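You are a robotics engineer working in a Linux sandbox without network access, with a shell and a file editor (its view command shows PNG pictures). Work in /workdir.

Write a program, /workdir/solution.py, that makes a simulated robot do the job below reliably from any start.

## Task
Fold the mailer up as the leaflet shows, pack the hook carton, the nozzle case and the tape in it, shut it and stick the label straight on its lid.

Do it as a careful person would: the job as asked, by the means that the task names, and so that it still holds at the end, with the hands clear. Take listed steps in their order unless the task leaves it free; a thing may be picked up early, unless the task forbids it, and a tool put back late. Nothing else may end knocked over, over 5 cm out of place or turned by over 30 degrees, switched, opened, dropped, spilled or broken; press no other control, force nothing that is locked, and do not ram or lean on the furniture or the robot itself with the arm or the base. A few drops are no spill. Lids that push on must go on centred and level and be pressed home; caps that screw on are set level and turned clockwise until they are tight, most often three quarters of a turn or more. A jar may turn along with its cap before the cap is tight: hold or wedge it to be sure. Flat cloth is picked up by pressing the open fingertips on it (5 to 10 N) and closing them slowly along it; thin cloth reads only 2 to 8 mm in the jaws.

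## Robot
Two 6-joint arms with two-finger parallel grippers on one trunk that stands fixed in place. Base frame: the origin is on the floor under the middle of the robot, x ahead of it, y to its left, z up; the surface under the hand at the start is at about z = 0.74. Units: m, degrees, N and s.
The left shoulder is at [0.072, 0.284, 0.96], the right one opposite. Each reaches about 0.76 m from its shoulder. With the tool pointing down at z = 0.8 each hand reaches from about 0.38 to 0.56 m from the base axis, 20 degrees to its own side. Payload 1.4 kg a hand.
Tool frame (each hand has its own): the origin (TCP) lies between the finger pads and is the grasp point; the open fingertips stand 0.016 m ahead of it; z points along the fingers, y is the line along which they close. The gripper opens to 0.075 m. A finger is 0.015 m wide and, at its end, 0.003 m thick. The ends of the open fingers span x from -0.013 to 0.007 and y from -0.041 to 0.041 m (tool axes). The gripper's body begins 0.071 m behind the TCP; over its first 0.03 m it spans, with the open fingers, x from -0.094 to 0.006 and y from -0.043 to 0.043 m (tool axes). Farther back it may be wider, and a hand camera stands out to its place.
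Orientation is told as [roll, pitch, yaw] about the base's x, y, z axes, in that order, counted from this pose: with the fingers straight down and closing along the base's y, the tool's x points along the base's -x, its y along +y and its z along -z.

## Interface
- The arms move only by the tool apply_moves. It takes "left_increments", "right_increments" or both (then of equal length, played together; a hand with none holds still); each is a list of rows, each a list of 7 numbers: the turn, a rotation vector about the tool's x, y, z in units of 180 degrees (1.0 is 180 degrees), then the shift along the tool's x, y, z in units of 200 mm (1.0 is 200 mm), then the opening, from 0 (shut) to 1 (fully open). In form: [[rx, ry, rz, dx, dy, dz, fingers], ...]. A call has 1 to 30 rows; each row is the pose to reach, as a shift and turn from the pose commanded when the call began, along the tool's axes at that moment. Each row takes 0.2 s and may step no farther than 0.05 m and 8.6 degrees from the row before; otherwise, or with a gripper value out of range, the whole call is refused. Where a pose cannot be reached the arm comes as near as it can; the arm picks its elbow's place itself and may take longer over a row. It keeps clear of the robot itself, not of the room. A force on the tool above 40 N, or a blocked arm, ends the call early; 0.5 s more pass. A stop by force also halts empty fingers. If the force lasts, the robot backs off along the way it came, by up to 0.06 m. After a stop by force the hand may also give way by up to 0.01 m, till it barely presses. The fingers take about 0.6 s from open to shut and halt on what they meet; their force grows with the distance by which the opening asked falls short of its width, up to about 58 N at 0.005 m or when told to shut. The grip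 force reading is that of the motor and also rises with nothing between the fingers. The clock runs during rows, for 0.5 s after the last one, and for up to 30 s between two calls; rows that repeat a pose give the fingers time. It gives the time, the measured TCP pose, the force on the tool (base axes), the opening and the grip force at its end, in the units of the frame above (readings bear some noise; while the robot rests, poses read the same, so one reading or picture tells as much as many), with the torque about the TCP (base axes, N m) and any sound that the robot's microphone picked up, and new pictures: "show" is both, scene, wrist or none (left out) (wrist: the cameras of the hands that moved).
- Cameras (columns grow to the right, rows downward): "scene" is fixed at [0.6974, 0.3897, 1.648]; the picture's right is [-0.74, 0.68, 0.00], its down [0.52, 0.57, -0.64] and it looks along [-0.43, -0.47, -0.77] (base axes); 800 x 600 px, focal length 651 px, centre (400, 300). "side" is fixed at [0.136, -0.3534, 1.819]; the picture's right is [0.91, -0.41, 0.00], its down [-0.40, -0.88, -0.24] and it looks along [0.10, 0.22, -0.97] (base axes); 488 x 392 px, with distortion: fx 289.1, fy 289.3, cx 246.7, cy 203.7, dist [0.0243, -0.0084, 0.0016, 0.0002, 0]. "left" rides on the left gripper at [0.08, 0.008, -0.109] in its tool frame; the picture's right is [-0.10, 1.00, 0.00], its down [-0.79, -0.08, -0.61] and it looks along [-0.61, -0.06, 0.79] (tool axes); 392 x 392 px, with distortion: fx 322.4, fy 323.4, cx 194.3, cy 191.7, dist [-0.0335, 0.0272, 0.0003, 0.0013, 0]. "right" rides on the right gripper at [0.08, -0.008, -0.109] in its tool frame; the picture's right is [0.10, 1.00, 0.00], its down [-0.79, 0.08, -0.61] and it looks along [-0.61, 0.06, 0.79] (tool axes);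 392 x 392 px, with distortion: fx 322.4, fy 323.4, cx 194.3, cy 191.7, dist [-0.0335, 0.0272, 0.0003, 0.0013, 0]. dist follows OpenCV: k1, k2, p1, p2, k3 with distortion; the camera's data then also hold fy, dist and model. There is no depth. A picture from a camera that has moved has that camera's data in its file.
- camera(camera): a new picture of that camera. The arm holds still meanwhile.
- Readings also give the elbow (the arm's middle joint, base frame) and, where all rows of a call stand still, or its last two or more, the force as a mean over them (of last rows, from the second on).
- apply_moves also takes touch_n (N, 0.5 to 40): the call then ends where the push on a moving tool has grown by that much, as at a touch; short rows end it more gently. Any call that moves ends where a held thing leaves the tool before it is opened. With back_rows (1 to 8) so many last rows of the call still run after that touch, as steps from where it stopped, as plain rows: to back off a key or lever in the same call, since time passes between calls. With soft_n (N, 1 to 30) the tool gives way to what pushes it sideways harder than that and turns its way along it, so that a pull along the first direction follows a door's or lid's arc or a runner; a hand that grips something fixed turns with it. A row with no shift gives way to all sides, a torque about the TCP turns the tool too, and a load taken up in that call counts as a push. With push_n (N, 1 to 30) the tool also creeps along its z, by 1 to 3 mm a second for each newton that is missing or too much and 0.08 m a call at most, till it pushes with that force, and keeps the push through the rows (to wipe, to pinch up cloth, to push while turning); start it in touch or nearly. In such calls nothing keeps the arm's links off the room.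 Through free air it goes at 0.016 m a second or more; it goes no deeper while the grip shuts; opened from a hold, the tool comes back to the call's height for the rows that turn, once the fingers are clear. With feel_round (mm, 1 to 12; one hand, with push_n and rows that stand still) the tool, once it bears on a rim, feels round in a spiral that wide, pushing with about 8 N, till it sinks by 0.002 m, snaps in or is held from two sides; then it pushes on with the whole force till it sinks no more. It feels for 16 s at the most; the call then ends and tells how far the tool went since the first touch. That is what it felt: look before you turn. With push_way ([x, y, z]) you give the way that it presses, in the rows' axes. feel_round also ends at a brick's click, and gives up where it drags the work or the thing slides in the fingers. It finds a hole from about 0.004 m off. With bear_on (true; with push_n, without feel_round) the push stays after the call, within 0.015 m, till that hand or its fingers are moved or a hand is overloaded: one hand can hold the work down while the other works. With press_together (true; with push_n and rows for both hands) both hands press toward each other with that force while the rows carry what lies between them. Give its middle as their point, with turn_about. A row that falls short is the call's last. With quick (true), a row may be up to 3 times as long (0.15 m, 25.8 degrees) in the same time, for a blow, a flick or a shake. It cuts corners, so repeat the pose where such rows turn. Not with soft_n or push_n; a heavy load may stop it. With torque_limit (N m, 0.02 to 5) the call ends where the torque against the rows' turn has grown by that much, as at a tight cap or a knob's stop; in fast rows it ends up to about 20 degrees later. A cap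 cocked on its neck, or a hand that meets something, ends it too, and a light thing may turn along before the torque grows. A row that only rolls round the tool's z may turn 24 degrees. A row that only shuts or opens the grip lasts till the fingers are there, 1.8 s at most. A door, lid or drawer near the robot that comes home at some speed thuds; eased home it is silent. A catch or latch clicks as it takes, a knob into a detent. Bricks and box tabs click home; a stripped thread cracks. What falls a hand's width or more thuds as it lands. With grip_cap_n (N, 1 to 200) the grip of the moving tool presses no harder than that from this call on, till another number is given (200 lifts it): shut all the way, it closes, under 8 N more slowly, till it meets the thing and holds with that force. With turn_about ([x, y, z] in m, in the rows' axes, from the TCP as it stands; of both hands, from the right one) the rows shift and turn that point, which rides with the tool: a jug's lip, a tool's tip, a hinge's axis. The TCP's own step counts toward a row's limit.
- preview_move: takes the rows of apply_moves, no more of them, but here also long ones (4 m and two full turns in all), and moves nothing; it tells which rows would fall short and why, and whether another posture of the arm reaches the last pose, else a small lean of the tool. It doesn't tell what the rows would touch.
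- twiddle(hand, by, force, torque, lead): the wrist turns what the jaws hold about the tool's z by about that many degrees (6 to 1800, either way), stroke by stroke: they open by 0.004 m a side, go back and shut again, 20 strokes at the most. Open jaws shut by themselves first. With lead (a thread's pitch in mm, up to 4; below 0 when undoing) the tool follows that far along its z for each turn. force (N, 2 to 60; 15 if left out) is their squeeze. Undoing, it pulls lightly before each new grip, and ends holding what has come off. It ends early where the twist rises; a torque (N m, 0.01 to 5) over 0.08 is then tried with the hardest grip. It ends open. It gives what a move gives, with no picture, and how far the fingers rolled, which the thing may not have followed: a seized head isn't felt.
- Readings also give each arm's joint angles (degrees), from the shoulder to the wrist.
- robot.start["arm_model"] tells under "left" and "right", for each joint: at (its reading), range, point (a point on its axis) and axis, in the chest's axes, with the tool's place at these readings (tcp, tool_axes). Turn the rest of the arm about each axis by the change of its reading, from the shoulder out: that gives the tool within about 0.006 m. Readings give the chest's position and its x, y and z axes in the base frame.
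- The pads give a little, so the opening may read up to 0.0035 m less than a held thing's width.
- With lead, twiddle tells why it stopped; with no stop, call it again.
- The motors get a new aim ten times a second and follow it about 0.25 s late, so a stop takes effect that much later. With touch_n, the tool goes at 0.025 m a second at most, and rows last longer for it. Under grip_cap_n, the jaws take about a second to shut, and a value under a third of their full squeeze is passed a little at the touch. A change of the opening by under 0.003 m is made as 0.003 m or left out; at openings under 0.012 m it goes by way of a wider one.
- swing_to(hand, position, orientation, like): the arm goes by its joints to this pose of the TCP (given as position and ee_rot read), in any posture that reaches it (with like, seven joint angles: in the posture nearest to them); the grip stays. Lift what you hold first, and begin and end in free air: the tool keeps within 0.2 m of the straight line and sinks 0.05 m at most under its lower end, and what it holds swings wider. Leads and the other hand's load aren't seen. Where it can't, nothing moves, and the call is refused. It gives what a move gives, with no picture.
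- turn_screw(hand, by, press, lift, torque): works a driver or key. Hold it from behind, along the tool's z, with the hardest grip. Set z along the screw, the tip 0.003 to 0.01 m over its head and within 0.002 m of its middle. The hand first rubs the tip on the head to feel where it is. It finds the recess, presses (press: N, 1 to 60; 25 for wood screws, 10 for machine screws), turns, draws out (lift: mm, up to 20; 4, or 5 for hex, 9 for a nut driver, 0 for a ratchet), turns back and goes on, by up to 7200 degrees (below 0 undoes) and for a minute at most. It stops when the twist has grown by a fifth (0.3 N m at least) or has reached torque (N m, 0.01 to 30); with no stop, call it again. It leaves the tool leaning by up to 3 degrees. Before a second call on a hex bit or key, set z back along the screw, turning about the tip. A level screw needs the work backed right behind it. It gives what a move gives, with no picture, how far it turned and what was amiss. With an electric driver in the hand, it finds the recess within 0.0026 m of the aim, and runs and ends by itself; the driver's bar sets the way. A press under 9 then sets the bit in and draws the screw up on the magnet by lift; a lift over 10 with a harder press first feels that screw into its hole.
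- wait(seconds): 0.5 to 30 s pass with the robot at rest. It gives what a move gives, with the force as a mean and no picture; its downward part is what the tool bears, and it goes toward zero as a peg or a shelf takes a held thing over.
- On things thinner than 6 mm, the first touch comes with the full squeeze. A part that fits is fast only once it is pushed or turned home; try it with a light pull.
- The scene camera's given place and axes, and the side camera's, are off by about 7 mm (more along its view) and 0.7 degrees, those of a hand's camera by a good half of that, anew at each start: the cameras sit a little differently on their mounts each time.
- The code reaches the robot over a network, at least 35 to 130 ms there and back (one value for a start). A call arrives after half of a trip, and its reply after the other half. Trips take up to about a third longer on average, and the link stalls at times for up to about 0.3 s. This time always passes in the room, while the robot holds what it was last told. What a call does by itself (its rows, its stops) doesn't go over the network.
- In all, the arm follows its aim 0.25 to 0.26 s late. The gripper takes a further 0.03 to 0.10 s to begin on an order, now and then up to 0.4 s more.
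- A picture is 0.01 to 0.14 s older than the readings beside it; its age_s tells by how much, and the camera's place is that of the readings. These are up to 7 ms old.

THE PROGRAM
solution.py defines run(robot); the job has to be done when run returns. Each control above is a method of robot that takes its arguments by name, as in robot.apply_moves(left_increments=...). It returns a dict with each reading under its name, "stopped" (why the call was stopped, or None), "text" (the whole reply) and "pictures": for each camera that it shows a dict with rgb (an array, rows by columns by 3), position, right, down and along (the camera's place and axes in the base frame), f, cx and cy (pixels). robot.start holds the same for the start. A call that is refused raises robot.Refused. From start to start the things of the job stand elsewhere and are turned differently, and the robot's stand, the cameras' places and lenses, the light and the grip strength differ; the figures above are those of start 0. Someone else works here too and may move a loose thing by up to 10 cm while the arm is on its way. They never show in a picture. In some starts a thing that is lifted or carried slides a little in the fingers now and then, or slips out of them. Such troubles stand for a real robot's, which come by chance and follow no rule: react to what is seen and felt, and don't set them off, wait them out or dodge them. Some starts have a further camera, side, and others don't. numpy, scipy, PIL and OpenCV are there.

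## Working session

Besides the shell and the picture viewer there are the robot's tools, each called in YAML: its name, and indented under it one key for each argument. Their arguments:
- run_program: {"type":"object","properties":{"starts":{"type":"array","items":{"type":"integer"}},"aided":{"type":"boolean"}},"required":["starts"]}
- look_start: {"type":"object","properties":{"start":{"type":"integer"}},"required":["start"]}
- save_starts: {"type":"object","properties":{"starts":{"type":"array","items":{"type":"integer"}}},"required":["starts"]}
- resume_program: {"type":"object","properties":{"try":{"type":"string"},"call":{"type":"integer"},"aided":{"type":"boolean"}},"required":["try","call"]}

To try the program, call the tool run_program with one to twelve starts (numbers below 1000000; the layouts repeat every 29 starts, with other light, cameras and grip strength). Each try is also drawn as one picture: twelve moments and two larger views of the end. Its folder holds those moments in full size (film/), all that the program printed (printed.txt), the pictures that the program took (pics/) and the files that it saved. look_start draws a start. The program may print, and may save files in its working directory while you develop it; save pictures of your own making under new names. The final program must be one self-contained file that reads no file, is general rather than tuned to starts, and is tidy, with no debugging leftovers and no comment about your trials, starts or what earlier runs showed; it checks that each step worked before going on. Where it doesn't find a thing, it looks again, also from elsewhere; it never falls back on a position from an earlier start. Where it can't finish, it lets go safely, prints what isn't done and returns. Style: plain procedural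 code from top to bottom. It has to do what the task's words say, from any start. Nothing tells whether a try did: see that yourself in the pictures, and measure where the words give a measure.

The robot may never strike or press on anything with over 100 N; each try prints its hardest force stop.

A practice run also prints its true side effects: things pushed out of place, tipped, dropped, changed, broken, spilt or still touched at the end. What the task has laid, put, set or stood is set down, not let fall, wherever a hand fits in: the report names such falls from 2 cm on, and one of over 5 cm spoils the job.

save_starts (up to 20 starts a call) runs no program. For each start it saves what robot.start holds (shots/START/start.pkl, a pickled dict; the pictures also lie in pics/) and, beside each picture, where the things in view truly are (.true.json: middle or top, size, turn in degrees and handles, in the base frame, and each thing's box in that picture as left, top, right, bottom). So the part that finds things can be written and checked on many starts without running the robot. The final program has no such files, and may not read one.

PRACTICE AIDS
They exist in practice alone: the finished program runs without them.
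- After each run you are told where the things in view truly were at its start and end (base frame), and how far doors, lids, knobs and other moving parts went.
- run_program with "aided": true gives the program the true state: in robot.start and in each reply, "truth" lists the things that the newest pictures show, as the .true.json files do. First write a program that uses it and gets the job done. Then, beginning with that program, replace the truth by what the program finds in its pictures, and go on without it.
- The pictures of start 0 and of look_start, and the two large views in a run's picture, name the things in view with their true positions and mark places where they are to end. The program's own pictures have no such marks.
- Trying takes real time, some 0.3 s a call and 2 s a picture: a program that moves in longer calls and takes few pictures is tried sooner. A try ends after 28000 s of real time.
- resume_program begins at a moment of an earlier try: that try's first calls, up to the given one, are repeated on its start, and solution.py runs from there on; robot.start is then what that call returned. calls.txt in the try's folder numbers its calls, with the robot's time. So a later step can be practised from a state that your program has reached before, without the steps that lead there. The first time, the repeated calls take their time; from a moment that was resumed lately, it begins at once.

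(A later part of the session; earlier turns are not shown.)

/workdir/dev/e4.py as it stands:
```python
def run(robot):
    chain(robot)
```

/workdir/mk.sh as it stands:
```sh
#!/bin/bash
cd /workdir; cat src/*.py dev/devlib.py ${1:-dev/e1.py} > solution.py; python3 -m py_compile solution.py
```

```bash
cd /workdir && ./mk.sh dev/e4.py && cat dev/devlib.py && cat dev/pr.sh dev/sec.sh
```

```text
# ---------------------------------------------------------------- dev only
import pickle, time, os
np.set_printoptions(precision=1, suppress=True, linewidth=200)
LOG = []
_print0 = print; _OUT = []
def print(*a, **k):
    if not _OUT: _OUT.append(open("out.txt", "w"))
    _print0(*a, **k, file=_OUT[0], flush=True)
_T0 = time.time()
_look0 = look
def look(name):
    r = S.robot.camera(camera=name)
    v = View(name, hand_camera(name, reading(name)) if name in HANDS else S.fixed[name], balanced(r["pictures"][name]["rgb"]), {h: (*where(h), S.last[h + "_opening"]) for h in HANDS})
    S.truth = r.get("truth")
    LOG.append(dict(tag=getattr(S, "tag", ""), name=name, cam=tuple(v.camera), rgb=r["pictures"][name]["rgb"], truth=S.truth, t=S.last["t"], hands={h: (*where(h), S.last[h + "_opening"]) for h in HANDS}, pose=getattr(S, "pose", None), folds=dict(getattr(S, "folds", {}))))
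    return v
def dump():
    pickle.dump(LOG, open("log.pkl", "wb"))
class Counting:
    def __init__(self, robot, n=0): self.r = robot; self.n = n; self.start = robot.start
    def __getattr__(self, k):
        f = getattr(self.r, k)
        if k == "Refused": return f
        def g(**kw):
            self.n += 1
            return f(**kw)
        return g
def checkpoint(name):
    d = {k: v for k, v in vars(S).items() if k != "robot"}
    d["last"] = {k: v for k, v in d["last"].items() if k != "pictures"}
    d["fixed"] = {k: tuple(v) for k, v in S.fixed.items()}; d["mount"] = {k: tuple(v) for k, v in S.mount.items()}
    d["calls"] = S.robot.n
    pickle.dump(d, open(f"ck_{name}.pkl", "wb"))
    print("CK", name, "call", S.robot.n, "t", S.last["t"], "wall %.0f" % (time.time() - _T0))
def restore(robot, path):
    vars(S).update(pickle.load(open(path, "rb")))
    S.fixed = {k: Camera(*v) for k, v in S.fixed.items()}; S.mount = {k: Camera(*v) for k, v in S.mount.items()}
    S.robot = Counting(robot, S.calls); S.heard = []
    if not hasattr(S, "aside"): S.aside, S.parked = dict.fromkeys(HANDS, 0), set()
    if not hasattr(S, "play"): S.play = {n: (2, 0.5) if n in HANDS else (1, 0.03) for n in (*HANDS, *S.fixed)}
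def local(p):
    o, A = frame_of(S.pose)
    return A.T @ (p - o) * 1000
def rep(tag, *hands):
    o, A = frame_of(S.pose)
    for h in hands or HANDS:
        p, R = where(h); pa, Ra = aim(h)
        print(tag, h[0], "tip", local(p + R @ TIP), "lag", A.T @ (p + R @ TIP - pa - Ra @ TIP) * 1000, "rot", A.T @ turn_of(R @ Ra.T), "F", A.T @ S.last[h + "_ft_force"], "op %.1f" % (S.last[h + "_opening"] * 1000), S.last["stopped"] or "", *[l for l in S.last["text"].split("\n") if "reach" in l or "sound" in l or "click" in l])
def angles(tag, *cams):
    S.tag = tag; T = {}
    for c in cams or ("scene",):
        look(c)
        T.update({t["name"]: t for t in S.truth or []})
    m = T.get("mailer")
    short = lambda n: "".join(w[0] for w in n.split()[1:]).upper()
    print(tag, "TRUE", m and (np.round(np.array(m["centre"]) * 1000), m["yaw"] + 90, m["tilt"]), " ".join("%s=%.0f" % (short(n), t["now"]) for n, t in sorted(T.items()) if "now" in t and abs(t["now"]) > 1))
    return T
def tell(tag, *hands):
    T = {t["name"]: t for t in S.last.get("truth") or []}
    m = T.get("mailer")
    short = lambda n: "".join(w[0] for w in n.split()[1:]).upper()
    print(tag, "t%.0f" % S.last["t"], m and ((local(np.array(m["centre"]))[:2]), "%.0f" % (m["yaw"] + 90 - S.pose[2]), m["tilt"]), " ".join("%s=%.0f" % (short(n), t["now"]) for n, t in sorted(T.items()) if "now" in t and abs(t["now"]) > 1))
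    for h in hands: rep("   ", h)
    return T
_move0 = move
def move(ways, **kw):
    for h, way in ways.items():
        r = [round(room(h, *read_pose(h, *w[:2]))) for w in way]
        if min(r) < 3: print("ROOM", h, r)
    ok = _move0(ways, **kw)
    if not ok:
        print("SHORT", S.stopped, [l for l in S.last["text"].split("\n") if "reach" in l])
        S.shorts = getattr(S, "shorts", 0) + 1
        if S.shorts > 9: raise Failed("too many stops")
    return ok
_send0 = send
def send(rows, **kw):
    r = _send0(rows, **kw)
    if r: print("STOP", r[:70])
    for l in S.last["text"].split("\n"):
        if any(k in l for k in ("sound", "click", "heard", "thud")): print("SOUND", l)
    return r
FULL = {"front": "front wall", "back": "back wall", "lid": "lid", "flap": "tuck flap"}
for _h in HANDS: FULL.update({_h + " front ear": _h + " front ear", _h + " back ear": _h + " back ear", _h + " wing": _h + " lid wing", _h + " outer": _h + " outer wall", _h + " top": _h + " wall top", _h + " inner": _h + " inner wall"})
def preview(hand, stops):
    p0, R0 = S.command[hand]; rows = []
    for st in stops:
        p, R, op = at(hand, *st); p, R = read_pose(hand, p, R)
        rows.append([*(turn_of(R0.T @ R) / 180), *(R0.T @ (p - p0) / 0.2), op / JAW])
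    return S.robot.preview_move(**{hand + "_increments": rows})

def peek(tag, cam, *hands):
    S.tag = tag; look(cam)
    short = lambda n: "".join(w[0] for w in n.split()[1:]).upper()
    print(tag, " ".join("%s=%.1f" % (short(t["name"]), t["now"]) for t in sorted(S.truth or [], key=lambda t: t["name"]) if "now" in t and abs(t["now"]) > 2))
    for h in hands: rep("    ", h)
import sys
SH = {k: "".join(w[0] for w in k.split()).upper() if " " in k else k for k in FULL}
def recent(n=4): return {t["name"]: t for e in LOG[-n:] for t in e["truth"] or []}
def truth_pose(T):
    A, B, yaws = [], [], []
    for k, uv in (("front", (-54, 0)), ("back", (54, 0)), ("left outer", (0, 93.3)), ("right outer", (0, -93.3))):
        if "mailer " + FULL[k] in T: A.append(uv); B.append(np.array(T["mailer " + FULL[k]]["pivot"][:2]) * 1000)
    if "mailer" in T: A.append((0, 0)); B.append(np.array(T["mailer"]["centre"][:2]) * 1000); yaws.append((T["mailer"]["yaw"] + 180) % 180 - 90)
    for k in ("front", "back", "lid", "flap"):
        if "mailer " + FULL[k] in T: a = np.array(T["mailer " + FULL[k]]["axis"]); a = a * np.sign(a[1]); yaws.append(np.degrees(np.arctan2(-a[0], a[1])))
    if not A and "mailer lid" in T and getattr(S, "folds", {}).get("back", 0) > 87: A.append((54, 0)); B.append(np.array(T["mailer lid"]["pivot"][:2]) * 1000)
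    if not A or not yaws: return None
    yaw = np.mean(yaws); return np.r_[(np.array(B) - np.array(A) @ turn(Z, yaw)[:2, :2].T).mean(0) / 1000, yaw]
def gauged(p, yaw):
    m, g = S.anchor, S.gauge
    return np.r_[m[:2] + g[:2] + turn(Z, g[2])[:2, :2] @ (np.array(p[:2]) - m[:2]), yaw + g[2]]
_locate0 = locate
def locate(*hands, **kw):
    f = sys._getframe(1); S.tag = "%s:%d" % (f.f_code.co_name, f.f_lineno - f.f_code.co_firstlineno)
    before, old = S.pose, dict(S.folds)
    try: return _locate0(*hands, **kw)
    finally:
        n = len(S.fixed) + 2; T = recent(n); tp = truth_pose(T)
        for e in LOG[-n:]: e["worked"] = dict(kw.get("worked", ())); e["fit"] = S.state; e["locked"] = set(S.locked)
        err = "" if tp is None or not hasattr(S, "gauge") else (S.pose - gauged(tp, tp[2])) * [1000, 1000, 1]
        tr = {k: T["mailer " + n]["now"] for k, n in FULL.items() if "mailer " + n in T}
        show = [k for k in HINGES if k in kw.get("worked", ()) or abs(S.folds[k] - old[k]) > 3 or k in tr and abs(tr[k] - S.folds[k]) > 4]
        d = turn(Z, -before[2])[:2, :2] @ (S.pose - before)[:2] * 1000
        print(S.tag, "c%d t%.0f" % (S.robot.n, S.last["t"]), "(%.0f %.0f %.0f)" % (*S.pose[:2] * 1000, S.pose[2]), "moved %.0f %.0f %.0f" % (*d, S.pose[2] - before[2]), "err", err, "tilt %.1f" % np.hypot(*S.state[3:5]), "sh %.2f" % S.share,
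              " ".join("%s=%.0f%s" % (SH[k], S.folds[k], "/%.0f" % tr[k] if k in tr else "") for k in show))
def judge(name, place):
    t = recent(1).get(name)
    if t: e = place - gauged(t["centre"], t["yaw"] + (90 if name == "label" else 0)); print("  spot error", e[:2] * 1000, "%.0f" % ((e[2] + 90) % 180 - 90))
def show_items():
    T = recent(); m = truth_pose(T); line = ""
    for n in GOODS:
        if n in T and m is not None:
            t = T[n]; q = turn(Z, -m[2]) @ (np.array(t["centre"]) - [*m[:2], TABLE]) * 1000
            if abs(q[1]) < 120: line += " %s %.0f %.0f %.0f y%.0f t%.0f" % (n[:4], *q, (t["yaw"] - m[2] + 90) % 180 - 90, t["tilt"])
    print("  items", line)
def lab(tag, *cams):
    S.tag = tag
    for c in cams: look(c)
    T = recent(len(cams) or 1); t = T.get("label"); f = T.get("mailer lid")
    if t and f and np.hypot(*(np.array(t["centre"]) - f["pivot"])[:2]) < 0.12:
        a = np.array(f["axis"]) * np.sign(f["axis"][1]); yw = np.degrees(np.arctan2(-a[0], a[1]))
        d = turn(Z, -yw) @ (np.array(t["centre"]) - f["pivot"]) * 1000 + [54, 0, 0]
        print(tag, "TRUE label", d, "yaw %.0f" % (t["yaw"] + 90 - yw), "tilt", t["tilt"], "z", (np.array(t["foot_top_z"]) - TABLE) * 1000, "lid", f["now"])
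    else: print(tag, t and (t["centre"], t["yaw"], t["tilt"], t["foot_top_z"]))
def first(robot):
    begin(Counting(robot)); find_mailer(); S.tag = "start"
    tp = truth_pose(recent(len(S.fixed)))
    if tp is not None: S.anchor, S.gauge = tp, S.pose - tp; print("gauge", S.gauge * [1000, 1000, 1], "pose", S.pose * [1000, 1000, 1])
def chain(robot, begin_at=0, stop_at=99, ck=None):
    try:
        if ck: restore(robot, ck)
        else: first(robot); checkpoint("0")
        for i, stage in list(enumerate(STAGES))[begin_at:stop_at]:
            stage(); checkpoint(str(i + 1)); _print0(i + 1, S.robot.n, end="; ")
    except Failed as e: print("FAILED", e); _print0("FAILED", e)
    except Exception:
        import traceback; print(traceback.format_exc()); _print0("ERROR", traceback.format_exc()[-300:])
    finally: dump()
STAGES = [raise_walls, prepare_sides, lock_sides, pack, crease_lid, close, label]
def revive(robot, run, ck, tag, calls):
    """State of an earlier try just after the locate with this tag."""
    restore(robot, "/workdir/runs/%s/ck_%s.pkl" % (run, ck)); S.robot.n = calls
    e = [e for e in pickle.load(open("/workdir/runs/%s/log.pkl" % run, "rb")) if e["tag"] == tag][-1]
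    S.last = robot.start if "left_position" in robot.start else robot.wait(seconds=0.5)
    S.pose = e["pose"]; p, R, op = at("left", *VIEWPOINTS["side"])
    S.command = {"left": read_pose("left", p, R), "right": reading("right")}; S.opening = {"left": op, "right": 0}
    st = e["fit"]; S.pose, S.folds, S.locked = np.r_[st[:2] / 1000, st[5]], dict(zip(HINGES, st[6:])), e["locked"]
def adopt(robot, ck):
    """Calibration of another try on the same start, state from the truth."""
    restore(robot, "/workdir/runs/" + ck)
    S.last = robot.start if "left_position" in robot.start else robot.wait(seconds=0.5)
    S.command = {h: reading(h) for h in HANDS}; S.opening = {h: S.last[h + "_opening"] for h in HANDS}
    S.aside, S.parked = dict.fromkeys(HANDS, 0), set()
    T = angles("adopt", *S.fixed, *HANDS); tp = truth_pose(T); S.pose = gauged(tp, tp[2])
    S.folds.update({k: T["mailer " + n]["now"] for k, n in FULL.items() if "mailer " + n in T})
    rep("adopted")
#!/bin/bash
d=$(ls -d /workdir/runs/${1} /workdir/runs/${1}_* 2>/dev/null | tail -1)
grep -v "^ *grip " $d/out.txt | sed 's/LIW=[0-9.]* //; s/RIW=[0-9.]* //; s/LWT=[0-9.]* //; s/RWT=[0-9.]* *//; s/LOW=[0-9.]* //; s/ROW=[0-9.]* *//; s/[LR][FB]E=90[.0?]* //g; s/[LR]O=90?* //g; s/[LR]T=8[01]?* //g; s/[LR]I=9[89]?* //g; s/  */ /g' | cut -c1-140
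#!/bin/bash
# section of a run's log after checkpoint $2 (up to the next one, or $3 more)
/workdir/dev/pr.sh $1 | awk -v a="CK $2 " -v b="CK $(( $2 + ${3:-1} )) " 'index($0,a)==1{p=1} p{print} index($0,b)==1{exit}' | sed 's/\[ /[/g; s/ \]/]/g; s/\. / /g; s/\.\]/]/g'
```

run_program:
  starts: [186,187,188,189,190,191,192,193,194,195,196,210]
  aided: true

```text
start 186: the program ran to its end; ended at 959 s after 696 calls; force stops 0; side effects: none; picture: runs/161_start186/film.png
truly, at the start (base frame, m): mailer middle [0.263, -0.085, 0.741], turned -113.0 degrees; hook carton middle [0.274, -0.362, 0.752], turned -14.0 degrees; mailer inside top [0.267, -0.086, 0.743], turned -113.0 degrees; nozzle case middle [0.249, -0.438, 0.752], turned -24.0 degrees; tape middle [0.223, -0.513, 0.752], turned 162.0 degrees; label middle [0.334, 0.3, 0.815], turned -65.0 degrees; mailer left outer wall middle [0.313, 0.031, 0.741], turned to -0.0 degrees (shut 90.0, open 0.0); mailer left front ear middle [0.23, 0.054, 0.741], turned to -0.0 degrees (shut 90.0, open 0.0); mailer left wall top middle [0.328, 0.064, 0.741], turned to 0.0 degrees (shut 90.0, open 0.0); mailer front wall middle [0.184, -0.05, 0.741], turned to 0.0 degrees (shut 90.0, open 0.0); mailer right lid wing middle [0.378, -0.25, 0.741], turned to 0.0 degrees (shut 90.0, open 0.0); mailer left back ear middle [0.386, -0.014, 0.741], turned to 0.0 degrees (shut 90.0, open 0.0); mailer left inner wall middle [0.342, 0.096, 0.741], turned to 0.0 degrees (shut 90.0, open 0.0); mailer right back ear middle [0.296, -0.223, 0.741], turned to 0.0 degrees (shut 90.0, open 0.0); order tray middle [0.249, -0.438, 0.746], turned -18.0 degrees; mailer back wall middle [0.343, -0.119, 0.741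], turned to -0.0 degrees (shut 90.0, open 0.0)
truly, at the end (base frame, m): label middle [0.422, -0.072, 0.806], turned -104.0 degrees; order tray middle [0.25, -0.436, 0.746], turned -19.0 degrees; mailer right wall top middle [0.404, -0.144, 0.807], turned to 82.0 degrees (shut 90.0, open 0.0); mailer right outer wall middle [0.403, -0.147, 0.774], turned to 89.6 degrees (shut 90.0, open 0.0); mailer right inner wall middle [0.405, -0.14, 0.775], turned to 97.3 degrees (shut 90.0, open 0.0); label feeder middle [0.369, 0.317, 0.777], turned -65.0 degrees; mailer lid middle [0.426, -0.057, 0.804], turned to 91.5 degrees (shut 90.0, open 0.0); mailer front wall middle [0.373, -0.043, 0.774], turned to 89.3 degrees (shut 90.0, open 0.0)
truly, parts that move: mailer left outer wall turns from 90 (shut) to 0 (open) degrees: -0 at the start, -0 to 94 on the way, 89.6 at the end; mailer left front ear turns from 90 (shut) to 0 (open) degrees: -0 at the start, -0 to 142.5 on the way, 89.5 at the end; mailer left wall top turns from 90 (shut) to 0 (open) degrees: 0 at the start, 0 to 99.2 on the way, 82.2 at the end; mailer front wall turns from 90 (shut) to 0 (open) degrees: 0 at the start, -0.1 to 113.2 on the way, 89.3 at the end; mailer right lid wing turns from 90 (shut) to 0 (open) degrees: 0 at the start, -29.9 to 156.7 on the way, 89.1 at the end; mailer left back ear turns from 90 (shut) to 0 (open) degrees: 0 at the start, -1.1 to 137.1 on the way, 89.5 at the end; mailer left inner wall turns from 90 (shut) to 0 (open) degrees: 0 at the start, 0 to 106.6 on the way, 97.1 at the end; mailer right back ear turns from 90 (shut) to 0 (open) degrees: 0 at the start, -11.3 to 139.6 on the way, 89.5 at the end
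1 198; 2 314; 3 397; 4 493; 5 602; 6 650; 7 696;

start 187: the program ran to its end; ended at 975 s after 721 calls; force stops 0; side effects: none; picture: runs/161_start187/film.png
truly, at the start (base frame, m): mailer middle [0.357, -0.136, 0.741], turned -105.0 degrees; hook carton middle [0.55, -0.423, 0.752], turned -78.0 degrees; mailer inside top [0.361, -0.137, 0.743], turned -105.0 degrees; nozzle case middle [0.471, -0.434, 0.752], turned -88.0 degrees; tape middle [0.391, -0.446, 0.752], turned 98.0 degrees; label middle [0.415, 0.241, 0.815], turned -89.0 degrees; mailer left front ear middle [0.304, -0.004, 0.741], turned to -0.0 degrees (shut 90.0, open 0.0); mailer front wall middle [0.274, -0.114, 0.741], turned to 0.0 degrees (shut 90.0, open 0.0); mailer left outer wall middle [0.39, -0.014, 0.741], turned to -0.0 degrees (shut 90.0, open 0.0); mailer left wall top middle [0.399, 0.02, 0.741], turned to 0.0 degrees (shut 90.0, open 0.0); mailer left inner wall middle [0.408, 0.054, 0.741], turned to 0.0 degrees (shut 90.0, open 0.0); mailer left back ear middle [0.469, -0.048, 0.741], turned to 0.0 degrees (shut 90.0, open 0.0); mailer right front ear middle [0.246, -0.224, 0.741], turned to -0.0 degrees (shut 90.0, open 0.0); mailer back wall middle [0.441, -0.158, 0.741], turned to -0.0 degrees (shut 90.0, open 0.0); mailer right outer wall middle [0.325, -0.258, 0.741], turned to -0.0 degrees (shut 90.0, open 0.0); mailer right inner wall middle [0.307, -0.327, 0.741], turned to 0.0 degrees (shut 90.0, open 0.0)
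truly, at the end (base frame, m): label middle [0.432, -0.1, 0.806], turned -106.0 degrees; mailer right wall top middle [0.411, -0.167, 0.807], turned to 84.2 degrees (shut 90.0, open 0.0); order tray middle [0.47, -0.434, 0.746], turned -82.0 degrees; mailer right outer wall middle [0.41, -0.17, 0.774], turned to 89.6 degrees (shut 90.0, open 0.0); mailer right inner wall middle [0.412, -0.164, 0.775], turned to 95.2 degrees (shut 90.0, open 0.0); mailer right lid wing middle [0.414, -0.16, 0.78], turned to 89.1 degrees (shut 90.0, open 0.0); mailer lid middle [0.437, -0.081, 0.804], turned to 91.4 degrees (shut 90.0, open 0.0); mailer front wall middle [0.384, -0.065, 0.774], turned to 89.3 degrees (shut 90.0, open 0.0); mailer back wall middle [0.488, -0.096, 0.774], turned to 91.1 degrees (shut 90.0, open 0.0); label feeder middle [0.453, 0.242, 0.777], turned -89.0 degrees; mailer left wall top middle [0.462, 0.006, 0.807], turned to 81.1 degrees (shut 90.0, open 0.0); mailer left lid wing middle [0.461, -0.002, 0.78], turned to 89.1 degrees (shut 90.0, open 0.0)
truly, parts that move: mailer left front ear turns from 90 (shut) to 0 (open) degrees: -0 at the start, -0 to 140.2 on the way, 89.5 at the end; mailer front wall turns from 90 (shut) to 0 (open) degrees: 0 at the start, 0 to 114.4 on the way, 89.3 at the end; mailer left outer wall turns from 90 (shut) to 0 (open) degrees: -0 at the start, -0 to 92 on the way, 89.6 at the end; mailer left wall top turns from 90 (shut) to 0 (open) degrees: 0 at the start, 0 to 99.2 on the way, 81.1 at the end; mailer left inner wall turns from 90 (shut) to 0 (open) degrees: 0 at the start, 0 to 110.4 on the way, 98.2 at the end; mailer left back ear turns from 90 (shut) to 0 (open) degrees: 0 at the start, 0 to 135.3 on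 the way, 89.5 at the end; mailer right front ear turns from 90 (shut) to 0 (open) degrees: -0 at the start, -1.5 to 142.5 on the way, 89.5 at the end; mailer back wall turns from 90 (shut) to 0 (open) degrees: -0 at the start, -0.1 to 139.5 on the way, 91.1 at the end
1 252; 2 363; 3 447; 4 522; 5 630; 6 679; 7 721;

start 188: the program ran to its end; ended at 885 s after 673 calls; force stops 1, the hardest at 46 N; side effects: none; picture: runs/161_start188/film.png
truly, at the start (base frame, m): mailer middle [0.421, 0.048, 0.741], turned -89.0 degrees; hook carton middle [0.571, -0.367, 0.752], turned -148.0 degrees; mailer inside top [0.425, 0.048, 0.743], turned -89.0 degrees; nozzle case middle [0.534, -0.296, 0.752], turned -158.0 degrees; tape middle [0.496, -0.226, 0.752], turned 28.0 degrees; label middle [0.444, 0.428, 0.815], turned -87.0 degrees; mailer front wall middle [0.335, 0.047, 0.741], turned to 0.0 degrees (shut 90.0, open 0.0); mailer left front ear middle [0.335, 0.161, 0.741], turned to -0.0 degrees (shut 90.0, open 0.0); mailer right front ear middle [0.338, -0.067, 0.741], turned to -0.0 degrees (shut 90.0, open 0.0); mailer left outer wall middle [0.42, 0.174, 0.741], turned to -0.0 degrees (shut 90.0, open 0.0); mailer left wall top middle [0.419, 0.21, 0.741], turned to 0.0 degrees (shut 90.0, open 0.0); mailer right outer wall middle [0.423, -0.078, 0.741], turned to -0.0 degrees (shut 90.0, open 0.0); mailer left inner wall middle [0.419, 0.245, 0.741], turned to 0.0 degrees (shut 90.0, open 0.0); mailer right wall top middle [0.424, -0.114, 0.741], turned to 0.0 degrees (shut 90.0, open 0.0); mailer back wall middle [0.508, 0.049, 0.741], turned to -0.0 degrees (shut 90.0, open 0.0); mailer left back ear middle [0.505, 0.163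, 0.741], turned to 0.0 degrees (shut 90.0, open 0.0)
truly, at the end (base frame, m): label middle [0.418, -0.034, 0.806], turned -107.0 degrees; mailer right wall top middle [0.395, -0.102, 0.807], turned to 81.9 degrees (shut 90.0, open 0.0); order tray middle [0.534, -0.296, 0.746], turned -152.0 degrees; mailer right outer wall middle [0.394, -0.105, 0.774], turned to 89.6 degrees (shut 90.0, open 0.0); mailer right inner wall middle [0.396, -0.098, 0.776], turned to 97.4 degrees (shut 90.0, open 0.0); mailer lid middle [0.423, -0.016, 0.804], turned to 91.4 degrees (shut 90.0, open 0.0); mailer front wall middle [0.371, 0.001, 0.774], turned to 89.3 degrees (shut 90.0, open 0.0); mailer tuck flap middle [0.374, 0.0, 0.773], turned to 88.2 degrees (shut 90.0, open 0.0); mailer back wall middle [0.474, -0.032, 0.774], turned to 91.1 degrees (shut 90.0, open 0.0)
truly, parts that move: mailer front wall turns from 90 (shut) to 0 (open) degrees: 0 at the start, 0 to 115.3 on the way, 89.3 at the end; mailer left front ear turns from 90 (shut) to 0 (open) degrees: -0 at the start, -0.2 to 142.4 on the way, 89.5 at the end; mailer right front ear turns from 90 (shut) to 0 (open) degrees: -0 at the start, -0 to 139.1 on the way, 89.5 at the end; mailer left outer wall turns from 90 (shut) to 0 (open) degrees: -0 at the start, -0 to 91.1 on the way, 89.6 at the end; mailer left wall top turns from 90 (shut) to 0 (open) degrees: 0 at the start, 0 to 98.9 on the way, 81.1 at the end; mailer right outer wall turns from 90 (shut) to 0 (open) degrees: -0 at the start, -0.6 to 90.5 on the way, 89.6 at the end; mailer left inner wall turns from 90 (shut) to 0 (open) degrees: 0 at the start, 0 to 108.8 on the way, 98.2 at the end; mailer right wall top turns from 90 (shut) to 0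 (open) degrees: 0 at the start, 0 to 99.1 on the way, 81.9 at the end
1 204; 2 317; 3 401; 4 476; 5 584; 6 632; 7 673;

start 189: the program ran to its end; ended at 1070 s after 779 calls; force stops 0; side effects: none; picture: runs/161_start189/film.png
truly, at the start (base frame, m): mailer middle [0.354, -0.126, 0.741], turned -102.0 degrees; hook carton middle [0.456, -0.382, 0.752], turned 104.0 degrees; mailer inside top [0.358, -0.127, 0.743], turned -102.0 degrees; nozzle case middle [0.535, -0.368, 0.752], turned 94.0 degrees; tape middle [0.614, -0.354, 0.752], turned -80.0 degrees; label middle [0.442, 0.261, 0.815], turned -93.0 degrees; mailer left front ear middle [0.294, 0.003, 0.741], turned to -0.0 degrees (shut 90.0, open 0.0); mailer left outer wall middle [0.38, -0.003, 0.741], turned to -0.0 degrees (shut 90.0, open 0.0); mailer left wall top middle [0.387, 0.032, 0.741], turned to 0.0 degrees (shut 90.0, open 0.0); mailer front wall middle [0.27, -0.109, 0.741], turned to 0.0 degrees (shut 90.0, open 0.0); mailer left inner wall middle [0.394, 0.067, 0.741], turned to 0.0 degrees (shut 90.0, open 0.0); mailer left back ear middle [0.461, -0.032, 0.741], turned to 0.0 degrees (shut 90.0, open 0.0); mailer back wall middle [0.439, -0.144, 0.741], turned to -0.0 degrees (shut 90.0, open 0.0); mailer right front ear middle [0.247, -0.22, 0.741], turned to -0.0 degrees (shut 90.0, open 0.0); mailer right inner wall middle [0.314, -0.319, 0.741], turned to 0.0 degrees (shut 90.0, open 0.0); mailer right outer wall middle [0.328, -0.25, 0.741], turned to -0.0 degrees (shut 90.0, open 0.0)
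truly, at the end (base frame, m): label middle [0.412, -0.088, 0.806], turned -105.0 degrees; label feeder middle [0.48, 0.26, 0.777], turned -93.0 degrees; order tray middle [0.535, -0.368, 0.746], turned 100.0 degrees; mailer right wall top middle [0.396, -0.159, 0.807], turned to 80.7 degrees (shut 90.0, open 0.0)
truly, parts that move: mailer left front ear turns from 90 (shut) to 0 (open) degrees: -0 at the start, -0 to 139.2 on the way, 89.5 at the end; mailer left outer wall turns from 90 (shut) to 0 (open) degrees: -0 at the start, -0.1 to 91.1 on the way, 89.6 at the end; mailer left wall top turns from 90 (shut) to 0 (open) degrees: 0 at the start, 0 to 99.2 on the way, 81.1 at the end; mailer front wall turns from 90 (shut) to 0 (open) degrees: 0 at the start, 0 to 112.3 on the way, 89.3 at the end; mailer left inner wall turns from 90 (shut) to 0 (open) degrees: 0 at the start, 0 to 110.3 on the way, 98.2 at the end; mailer left back ear turns from 90 (shut) to 0 (open) degrees: 0 at the start, -1.1 to 132.3 on the way, 89.5 at the end; mailer back wall turns from 90 (shut) to 0 (open) degrees: -0 at the start, -0 to 138.8 on the way, 91.1 at the end; mailer right front ear turns from 90 (shut) to 0 (open) degrees: -0 at the start, -0 to 140.2 on the way, 89.5 at the end
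1 297; 2 412; 3 495; 4 576; 5 687; 6 735; 7 779;

start 190: the program ran to its end; ended at 982 s after 729 calls; force stops 0; side effects: none; picture: runs/161_start190/film.png
truly, at the start (base frame, m): mailer middle [0.472, 0.001, 0.741], turned -95.0 degrees; hook carton middle [0.502, -0.283, 0.752], turned 1.0 degrees; mailer inside top [0.476, 0.0, 0.743], turned -95.0 degrees; nozzle case middle [0.498, -0.363, 0.752], turned -9.0 degrees; tape middle [0.494, -0.443, 0.752], turned 177.0 degrees; label middle [0.538, 0.352, 0.815], turned -83.0 degrees; label feeder middle [0.575, 0.356, 0.777], turned -83.0 degrees; mailer left inner wall middle [0.488, 0.197, 0.741], turned to 0.0 degrees (shut 90.0, open 0.0); mailer left front ear middle [0.397, 0.121, 0.741], turned to -0.0 degrees (shut 90.0, open 0.0); mailer left wall top middle [0.485, 0.162, 0.741], turned to 0.0 degrees (shut 90.0, open 0.0); order tray middle [0.498, -0.363, 0.746], turned -3.0 degrees; mailer left outer wall middle [0.483, 0.126, 0.741], turned to -0.0 degrees (shut 90.0, open 0.0)
truly, at the end (base frame, m): label middle [0.424, -0.066, 0.806], turned -106.0 degrees; label feeder middle [0.576, 0.357, 0.777], turned -84.0 degrees; order tray middle [0.498, -0.363, 0.746], turned -3.0 degrees; mailer right wall top middle [0.402, -0.133, 0.807], turned to 81.8 degrees (shut 90.0, open 0.0); mailer right outer wall middle [0.401, -0.137, 0.774], turned to 89.6 degrees (shut 90.0, open 0.0); mailer right inner wall middle [0.403, -0.13, 0.776], turned to 97.5 degrees (shut 90.0, open 0.0); mailer right lid wing middle [0.406, -0.126, 0.78], turned to 89.1 degrees (shut 90.0, open 0.0)
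truly, parts that move: mailer left inner wall turns from 90 (shut) to 0 (open) degrees: 0 at the start, 0 to 107.9 on the way, 97.6 at the end; mailer left front ear turns from 90 (shut) to 0 (open) degrees: -0 at the start, -0 to 140.5 on the way, 89.5 at the end; mailer left wall top turns from 90 (shut) to 0 (open) degrees: 0 at the start, 0 to 99.2 on the way, 81.7 at the end; mailer left outer wall turns from 90 (shut) to 0 (open) degrees: -0 at the start, -0 to 92.6 on the way, 89.6 at the end; mailer right inner wall turns from 90 (shut) to 0 (open) degrees: 0 at the start, -0.1 to 105.9 on the way, 97.5 at the end; mailer right wall top turns from 90 (shut) to 0 (open) degrees: 0 at the start, 0 to 99.1 on the way, 81.8 at the end; mailer right front ear turns from 90 (shut) to 0 (open) degrees: -0 at the start, -0 to 139.7 on the way, 89.5 at the end; mailer right outer wall turns from 90 (shut) to 0 (open) degrees: -0 at the start, -0 to 90.7 on the way, 89.6 at the end
1 241; 2 358; 3 441; 4 522; 5 631; 6 681; 7 729;

start 191: the program ran to its end; ended at 973 s after 693 calls; force stops 0; side effects: none; picture: runs/161_start191/film.png
truly, at the start (base frame, m): mailer middle [0.383, 0.092, 0.741], turned -96.0 degrees; hook carton middle [0.351, -0.219, 0.752], turned 39.0 degrees; mailer inside top [0.387, 0.092, 0.743], turned -96.0 degrees; nozzle case middle [0.397, -0.285, 0.752], turned 29.0 degrees; tape middle [0.443, -0.351, 0.752], turned -145.0 degrees; label middle [0.444, 0.465, 0.815], turned -111.0 degrees; mailer front wall middle [0.297, 0.102, 0.741], turned to 0.0 degrees (shut 90.0, open 0.0); mailer right inner wall middle [0.361, -0.104, 0.741], turned to 0.0 degrees (shut 90.0, open 0.0); mailer right front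 ear middle [0.285, -0.011, 0.741], turned to -0.0 degrees (shut 90.0, open 0.0); mailer right wall top middle [0.365, -0.069, 0.741], turned to 0.0 degrees (shut 90.0, open 0.0); mailer right outer wall middle [0.369, -0.033, 0.741], turned to -0.0 degrees (shut 90.0, open 0.0); mailer left front ear middle [0.311, 0.215, 0.741], turned to -0.0 degrees (shut 90.0, open 0.0); order tray middle [0.397, -0.285, 0.746], turned 35.0 degrees; mailer right back ear middle [0.455, -0.03, 0.741], turned to 0.0 degrees (shut 90.0, open 0.0); mailer left outer wall middle [0.397, 0.217, 0.741], turned to -0.0 degrees (shut 90.0, open 0.0); mailer back wall middle [0.469, 0.083, 0.741], turned to -0.0 degrees (shut 90.0, open 0.0)
truly, at the end (base frame, m): label middle [0.406, -0.036, 0.806], turned -106.0 degrees; order tray middle [0.397, -0.285, 0.746], turned 35.0 degrees; mailer right wall top middle [0.385, -0.105, 0.807], turned to 83.2 degrees (shut 90.0, open 0.0); mailer right outer wall middle [0.384, -0.108, 0.774], turned to 89.6 degrees (shut 90.0, open 0.0); mailer right inner wall middle [0.386, -0.101, 0.775], turned to 96.1 degrees (shut 90.0, open 0.0); mailer lid middle [0.41, -0.018, 0.804], turned to 91.5 degrees (shut 90.0, open 0.0); mailer front wall middle [0.358, -0.003, 0.774], turned to 89.3 degrees (shut 90.0, open 0.0); mailer back wall middle [0.461, -0.033, 0.774], turned to 91.0 degrees (shut 90.0, open 0.0)
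truly, parts that move: mailer front wall turns from 90 (shut) to 0 (open) degrees: 0 at the start, -0.3 to 112.1 on the way, 89.3 at the end; mailer right inner wall turns from 90 (shut) to 0 (open) degrees: 0 at the start, -0.1 to 110.4 on the way, 96.1 at the end; mailer right front ear turns from 90 (shut) to 0 (open) degrees: -0 at the start, -0 to 137.4 on the way, 89.5 at the end; mailer right wall top turns from 90 (shut) to 0 (open) degrees: 0 at the start, -0.1 to 98.7 on the way, 83.2 at the end; mailer right outer wall turns from 90 (shut) to 0 (open) degrees: -0 at the start, -0 to 90.4 on the way, 89.6 at the end; mailer left front ear turns from 90 (shut) to 0 (open) degrees: -0 at the start, -0 to 142.8 on the way, 89.5 at the end; mailer right back ear turns from 90 (shut) to 0 (open) degrees: 0 at the start, -13.5 to 135.8 on the way, 89.4 at the end; mailer left outer wall turns from 90 (shut) to 0 (open) degrees: -0 at the start, -0 to 90.5 on the way, 89.7 at the end
1 212; 2 328; 3 412; 4 487; 5 595; 6 646; 7 693;

start 192: the program ran to its end; ended at 957 s after 692 calls; force stops 0; side effects: none; picture: runs/161_start192/film.png
truly, at the start (base frame, m): mailer middle [0.365, 0.036, 0.741], turned -95.0 degrees; hook carton middle [0.368, -0.311, 0.752], turned 99.0 degrees; mailer inside top [0.369, 0.036, 0.743], turned -95.0 degrees; nozzle case middle [0.447, -0.304, 0.752], turned 89.0 degrees; tape middle [0.527, -0.296, 0.752], turned -85.0 degrees; label middle [0.45, 0.412, 0.815], turned -84.0 degrees; mailer right inner wall middle [0.349, -0.16, 0.741], turned to 0.0 degrees (shut 90.0, open 0.0); mailer right wall top middle [0.351, -0.125, 0.741], turned to 0.0 degrees (shut 90.0, open 0.0); order tray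 middle [0.447, -0.304, 0.746], turned 95.0 degrees; mailer right outer wall middle [0.354, -0.09, 0.741], turned to -0.0 degrees (shut 90.0, open 0.0); mailer front wall middle [0.279, 0.043, 0.741], turned to 0.0 degrees (shut 90.0, open 0.0); mailer right front ear middle [0.271, -0.07, 0.741], turned to -0.0 degrees (shut 90.0, open 0.0); mailer left front ear middle [0.29, 0.156, 0.741], turned to -0.0 degrees (shut 90.0, open 0.0); mailer right back ear middle [0.44, -0.085, 0.741], turned to 0.0 degrees (shut 90.0, open 0.0); mailer left outer wall middle [0.375, 0.161, 0.741], turned to -0.0 degrees (shut 90.0, open 0.0); mailer left wall top middle [0.378, 0.197, 0.741], turned to 0.0 degrees (shut 90.0, open 0.0)
truly, at the end (base frame, m): label middle [0.42, -0.038, 0.806], turned -104.0 degrees; order tray middle [0.447, -0.304, 0.746], turned 95.0 degrees; mailer right wall top middle [0.399, -0.106, 0.806], turned to 90.8 degrees (shut 90.0, open 0.0); mailer right outer wall middle [0.398, -0.109, 0.774], turned to 89.6 degrees (shut 90.0, open 0.0); mailer right inner wall middle [0.4, -0.102, 0.774], turned to 88.5 degrees (shut 90.0, open 0.0); mailer lid middle [0.424, -0.019, 0.804], turned to 91.5 degrees (shut 90.0, open 0.0); mailer front wall middle [0.371, -0.004, 0.774], turned to 89.3 degrees (shut 90.0, open 0.0); mailer tuck flap middle [0.374, -0.005, 0.773], turned to 88.1 degrees (shut 90.0, open 0.0); mailer back wall middle [0.475, -0.033, 0.774], turned to 91.1 degrees (shut 90.0, open 0.0)
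truly, parts that move: mailer right inner wall turns from 90 (shut) to 0 (open) degrees: 0 at the start, -0.1 to 106.6 on the way, 88.5 at the end; mailer right wall top turns from 90 (shut) to 0 (open) degrees: 0 at the start, 0 to 98.8 on the way, 90.8 at the end; mailer right outer wall turns from 90 (shut) to 0 (open) degrees: -0 at the start, -0 to 90.5 on the way, 89.6 at the end; mailer front wall turns from 90 (shut) to 0 (open) degrees: 0 at the start, -0.1 to 112.6 on the way, 89.3 at the end; mailer right front ear turns from 90 (shut) to 0 (open) degrees: -0 at the start, -0 to 136.7 on the way, 89.5 at the end; mailer left front ear turns from 90 (shut) to 0 (open) degrees: -0 at the start, -0 to 144.7 on the way, 89.5 at the end; mailer right back ear turns from 90 (shut) to 0 (open) degrees: 0 at the start, -11 to 136.1 on the way, 89.5 at the end; mailer left outer wall turns from 90 (shut) to 0 (open) degrees: -0 at the start, -0 to 90.5 on the way, 89.6 at the end
1 218; 2 333; 3 415; 4 490; 5 598; 6 647; 7 692;

start 193: the program ran to its end; ended at 888 s after 671 calls; force stops 1, the hardest at 40 N; side effects: none; picture: runs/161_start193/film.png
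truly, at the start (base frame, m): mailer middle [0.329, 0.043, 0.741], turned -76.0 degrees; hook carton middle [0.501, -0.29, 0.752], turned -64.0 degrees; mailer inside top [0.333, 0.044, 0.743], turned -76.0 degrees; nozzle case middle [0.427, -0.32, 0.752], turned -74.0 degrees; tape middle [0.353, -0.35, 0.752], turned 112.0 degrees; label middle [0.382, 0.388, 0.815], turned -98.0 degrees; mailer front wall middle [0.246, 0.022, 0.741], turned to 0.0 degrees (shut 90.0, open 0.0); mailer left front ear middle [0.219, 0.133, 0.741], turned to -0.0 degrees (shut 90.0, open 0.0); mailer right front ear middle [0.274, -0.088, 0.741], turned to -0.0 degrees (shut 90.0, open 0.0); mailer left outer wall middle [0.299, 0.165, 0.741], turned to -0.0 degrees (shut 90.0, open 0.0); mailer right outer wall middle [0.36, -0.079, 0.741], turned to -0.0 degrees (shut 90.0, open 0.0); mailer back wall middle [0.414, 0.064, 0.741], turned to -0.0 degrees (shut 90.0, open 0.0); mailer left wall top middle [0.29, 0.2, 0.741], turned to 0.0 degrees (shut 90.0, open 0.0); mailer right wall top middle [0.369, -0.114, 0.741], turned to 0.0 degrees (shut 90.0, open 0.0); mailer left back ear middle [0.384, 0.174, 0.741], turned to 0.0 degrees (shut 90.0, open 0.0); mailer right back ear middle [0.44, -0.047, 0.741], turned to 0.0 degrees (shut 90.0, open 0.0)
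truly, at the end (base frame, m): label middle [0.421, -0.043, 0.806], turned -107.0 degrees; order tray middle [0.427, -0.32, 0.746], turned -68.0 degrees; mailer right wall top middle [0.398, -0.112, 0.806], turned to 90.7 degrees (shut 90.0, open 0.0); mailer right outer wall middle [0.397, -0.115, 0.774], turned to 89.6 degrees (shut 90.0, open 0.0); mailer right inner wall middle [0.399, -0.108, 0.774], turned to 88.6 degrees (shut 90.0, open 0.0); label feeder middle [0.417, 0.385, 0.777], turned -99.0 degrees; mailer lid middle [0.426, -0.026, 0.804], turned to 91.4 degrees (shut 90.0, open 0.0); mailer front wall middle [0.374, -0.009, 0.774], turned to 89.3 degrees (shut 90.0, open 0.0)
truly, parts that move: mailer front wall turns from 90 (shut) to 0 (open) degrees: 0 at the start, -0.3 to 113.7 on the way, 89.3 at the end; mailer left front ear turns from 90 (shut) to 0 (open) degrees: -0 at the start, -0 to 140 on the way, 89.5 at the end; mailer right front ear turns from 90 (shut) to 0 (open) degrees: -0 at the start, -0 to 139.5 on the way, 89.5 at the end; mailer left outer wall turns from 90 (shut) to 0 (open) degrees: -0 at the start, -0 to 91.8 on the way, 89.6 at the end; mailer right outer wall turns from 90 (shut) to 0 (open) degrees: -0 at the start, -0 to 90.7 on the way, 89.6 at the end; mailer back wall turns from 90 (shut) to 0 (open) degrees: -0 at the start, -0 to 139.3 on the way, 91.1 at the end; mailer left wall top turns from 90 (shut) to 0 (open) degrees: 0 at the start, 0 to 98.6 on the way, 83.3 at the end; mailer right wall top turns from 90 (shut) to 0 (open) degrees: 0 at the start, -0.1 to 98.7 on the way, 90.7 at the end
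1 198; 2 312; 3 396; 4 471; 5 579; 6 628; 7 671;

start 194: the program ran to its end; ended at 904 s after 670 calls; force stops 0; side effects: none; picture: runs/161_start194/film.png
truly, at the start (base frame, m): mailer middle [0.327, -0.063, 0.741], turned -77.0 degrees; hook carton middle [0.44, -0.4, 0.752], turned -91.0 degrees; mailer inside top [0.331, -0.062, 0.743], turned -77.0 degrees; nozzle case middle [0.36, -0.393, 0.752], turned -101.0 degrees; tape middle [0.281, -0.386, 0.752], turned 85.0 degrees; label middle [0.33, 0.31, 0.815], turned -101.0 degrees; mailer left front ear middle [0.218, 0.028, 0.741], turned to -0.0 degrees (shut 90.0, open 0.0); mailer left outer wall middle [0.298, 0.06, 0.741], turned to -0.0 degrees (shut 90.0, open 0.0); mailer front wall middle [0.243, -0.083, 0.741], turned to 0.0 degrees (shut 90.0, open 0.0); mailer right inner wall middle [0.373, -0.255, 0.741], turned to 0.0 degrees (shut 90.0, open 0.0); mailer left wall top middle [0.289, 0.095, 0.741], turned to 0.0 degrees (shut 90.0, open 0.0); mailer right front ear middle [0.271, -0.193, 0.741], turned to -0.0 degrees (shut 90.0, open 0.0); mailer right wall top middle [0.365, -0.22, 0.741], turned to 0.0 degrees (shut 90.0, open 0.0); order tray middle [0.36, -0.393, 0.746], turned -95.0 degrees; mailer left back ear middle [0.383, 0.068, 0.741], turned to 0.0 degrees (shut 90.0, open 0.0); mailer left inner wall middle [0.281, 0.129, 0.741], turned to 0.0 degrees (shut 90.0, open 0.0)
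truly, at the end (base frame, m): label middle [0.414, -0.099, 0.806], turned -107.0 degrees; order tray middle [0.36, -0.393, 0.746], turned -95.0 degrees; mailer right wall top middle [0.395, -0.167, 0.807], turned to 82.0 degrees (shut 90.0, open 0.0); mailer right outer wall middle [0.394, -0.17, 0.774], turned to 89.6 degrees (shut 90.0, open 0.0); mailer right inner wall middle [0.396, -0.163, 0.775], turned to 97.3 degrees (shut 90.0, open 0.0); mailer right lid wing middle [0.398, -0.16, 0.78], turned to 89.1 degrees (shut 90.0, open 0.0); mailer lid middle [0.42, -0.08, 0.804], turned to 91.5 degrees (shut 90.0, open 0.0); mailer front wall middle [0.368, -0.065, 0.774], turned to 89.3 degrees (shut 90.0, open 0.0); mailer back wall middle [0.471, -0.095, 0.774], turned to 91.1 degrees (shut 90.0, open 0.0); mailer left wall top middle [0.445, 0.006, 0.807], turned to 80.7 degrees (shut 90.0, open 0.0); mailer left lid wing middle [0.444, -0.001, 0.78], turned to 89.1 degrees (shut 90.0, open 0.0)
truly, parts that move: mailer left front ear turns from 90 (shut) to 0 (open) degrees: -0 at the start, -0 to 140.4 on the way, 89.5 at the end; mailer left outer wall turns from 90 (shut) to 0 (open) degrees: -0 at the start, -0 to 92.5 on the way, 89.6 at the end; mailer front wall turns from 90 (shut) to 0 (open) degrees: 0 at the start, -0.3 to 113.3 on the way, 89.3 at the end; mailer right inner wall turns from 90 (shut) to 0 (open) degrees: 0 at the start, -0.1 to 109.9 on the way, 97.3 at the end; mailer left wall top turns from 90 (shut) to 0 (open) degrees: 0 at the start, 0 to 98.7 on the way, 80.7 at the end; mailer right front ear turns from 90 (shut) to 0 (open) degrees: -0 at the start, -0 to 141.1 on the way, 89.5 at the end; mailer right wall top turns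 from 90 (shut) to 0 (open) degrees: 0 at the start, 0 to 98.6 on the way, 82 at the end; mailer left back ear turns from 90 (shut) to 0 (open) degrees: 0 at the start, -1.1 to 135 on the way, 89.5 at the end
1 200; 2 313; 3 397; 4 472; 5 580; 6 629; 7 670;

start 195: the program ran to its end; ended at 871 s after 664 calls; force stops 0; side effects: none; picture: runs/161_start195/film.png
truly, at the start (base frame, m): mailer middle [0.261, -0.104, 0.741], turned -90.0 degrees; hook carton middle [0.291, -0.421, 0.752], turned 118.0 degrees; mailer inside top [0.265, -0.104, 0.743], turned -90.0 degrees; nozzle case middle [0.364, -0.388, 0.752], turned 108.0 degrees; tape middle [0.437, -0.356, 0.752], turned -66.0 degrees; label middle [0.331, 0.307, 0.815], turned -122.0 degrees; label feeder middle [0.362, 0.287, 0.777], turned -122.0 degrees; order tray middle [0.364, -0.388, 0.746], turned 114.0 degrees; mailer right inner wall middle [0.262, -0.301, 0.741], turned to 0.0 degrees (shut 90.0, open 0.0); mailer right wall top middle [0.262, -0.265, 0.741], turned to 0.0 degrees (shut 90.0, open 0.0); mailer right outer wall middle [0.261, -0.23, 0.741], turned to -0.0 degrees (shut 90.0, open 0.0); mailer right back ear middle [0.347, -0.217, 0.741], turned to 0.0 degrees (shut 90.0, open 0.0); mailer left inner wall middle [0.26, 0.094, 0.741], turned to 0.0 degrees (shut 90.0, open 0.0); mailer right lid wing middle [0.433, -0.209, 0.741], turned to 0.0 degrees (shut 90.0, open 0.0); mailer right front ear middle [0.176, -0.218, 0.741], turned to -0.0 degrees (shut 90.0, open 0.0); mailer left wall top middle [0.26, 0.058, 0.741], turned to 0.0 degrees (shut 90.0, open 0.0)
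truly, at the end (base frame, m): label middle [0.416, -0.097, 0.806], turned -106.0 degrees; label feeder middle [0.363, 0.287, 0.777], turned -123.0 degrees; order tray middle [0.364, -0.388, 0.746], turned 114.0 degrees; mailer right wall top middle [0.396, -0.167, 0.807], turned to 83.7 degrees (shut 90.0, open 0.0); mailer right outer wall middle [0.395, -0.17, 0.774], turned to 89.6 degrees (shut 90.0, open 0.0); mailer right inner wall middle [0.397, -0.163, 0.775], turned to 95.6 degrees (shut 90.0, open 0.0); mailer right lid wing middle [0.399, -0.159, 0.78], turned to 89.1 degrees (shut 90.0, open 0.0); mailer lid middle [0.421, -0.08, 0.804], turned to 91.5 degrees (shut 90.0, open 0.0); mailer front wall middle [0.368, -0.065, 0.774], turned to 89.3 degrees (shut 90.0, open 0.0); mailer back wall middle [0.472, -0.095, 0.774], turned to 91.1 degrees (shut 90.0, open 0.0); mailer left wall top middle [0.445, 0.007, 0.807], turned to 80.5 degrees (shut 90.0, open 0.0); mailer left outer wall middle [0.446, 0.01, 0.774], turned to 89.6 degrees (shut 90.0, open 0.0)
truly, parts that move: mailer right inner wall turns from 90 (shut) to 0 (open) degrees: 0 at the start, 0 to 105.9 on the way, 95.6 at the end; mailer right wall top turns from 90 (shut) to 0 (open) degrees: 0 at the start, -0.1 to 98.9 on the way, 83.7 at the end; mailer right outer wall turns from 90 (shut) to 0 (open) degrees: -0 at the start, -1.3 to 91 on the way, 89.6 at the end; mailer right back ear turns from 90 (shut) to 0 (open) degrees: 0 at the start, -6.8 to 134.2 on the way, 89.5 at the end; mailer left inner wall turns from 90 (shut) to 0 (open) degrees: 0 at the start, 0 to 108.1 on the way, 98.8 at the end; mailer right lid wing turns from 90 (shut) to 0 (open) degrees: 0 at the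 start, -33.7 to 153.1 on the way, 89.1 at the end; mailer right front ear turns from 90 (shut) to 0 (open) degrees: -0 at the start, -0 to 140.8 on the way, 89.5 at the end; mailer left wall top turns from 90 (shut) to 0 (open) degrees: 0 at the start, 0 to 99.1 on the way, 80.5 at the end
1 190; 2 305; 3 390; 4 465; 5 573; 6 622; 7 664;

start 196: the program ran to its end; ended at 604 s after 450 calls; force stops 0; side effects: order box flap is still touched; picture: runs/161_start196/film.png
truly, at the start (base frame, m): mailer middle [0.434, 0.075, 0.741], turned -85.0 degrees; hook carton middle [0.64, -0.216, 0.752], turned -39.0 degrees; mailer inside top [0.438, 0.075, 0.743], turned -85.0 degrees; nozzle case middle [0.585, -0.275, 0.752], turned -49.0 degrees; tape middle [0.53, -0.333, 0.752], turned 137.0 degrees; label middle [0.414, 0.471, 0.815], turned -95.0 degrees; label feeder middle [0.451, 0.468, 0.777], turned -95.0 degrees; mailer left inner wall middle [0.418, 0.271, 0.741], turned to 0.0 degrees (shut 90.0, open 0.0); mailer left wall top middle [0.421, 0.236, 0.741], turned to 0.0 degrees (shut 90.0, open 0.0); mailer left front ear middle [0.34, 0.181, 0.741], turned to -0.0 degrees (shut 90.0, open 0.0); mailer left outer wall middle [0.423, 0.2, 0.741], turned to -0.0 degrees (shut 90.0, open 0.0); mailer left back ear middle [0.509, 0.195, 0.741], turned to 0.0 degrees (shut 90.0, open 0.0)
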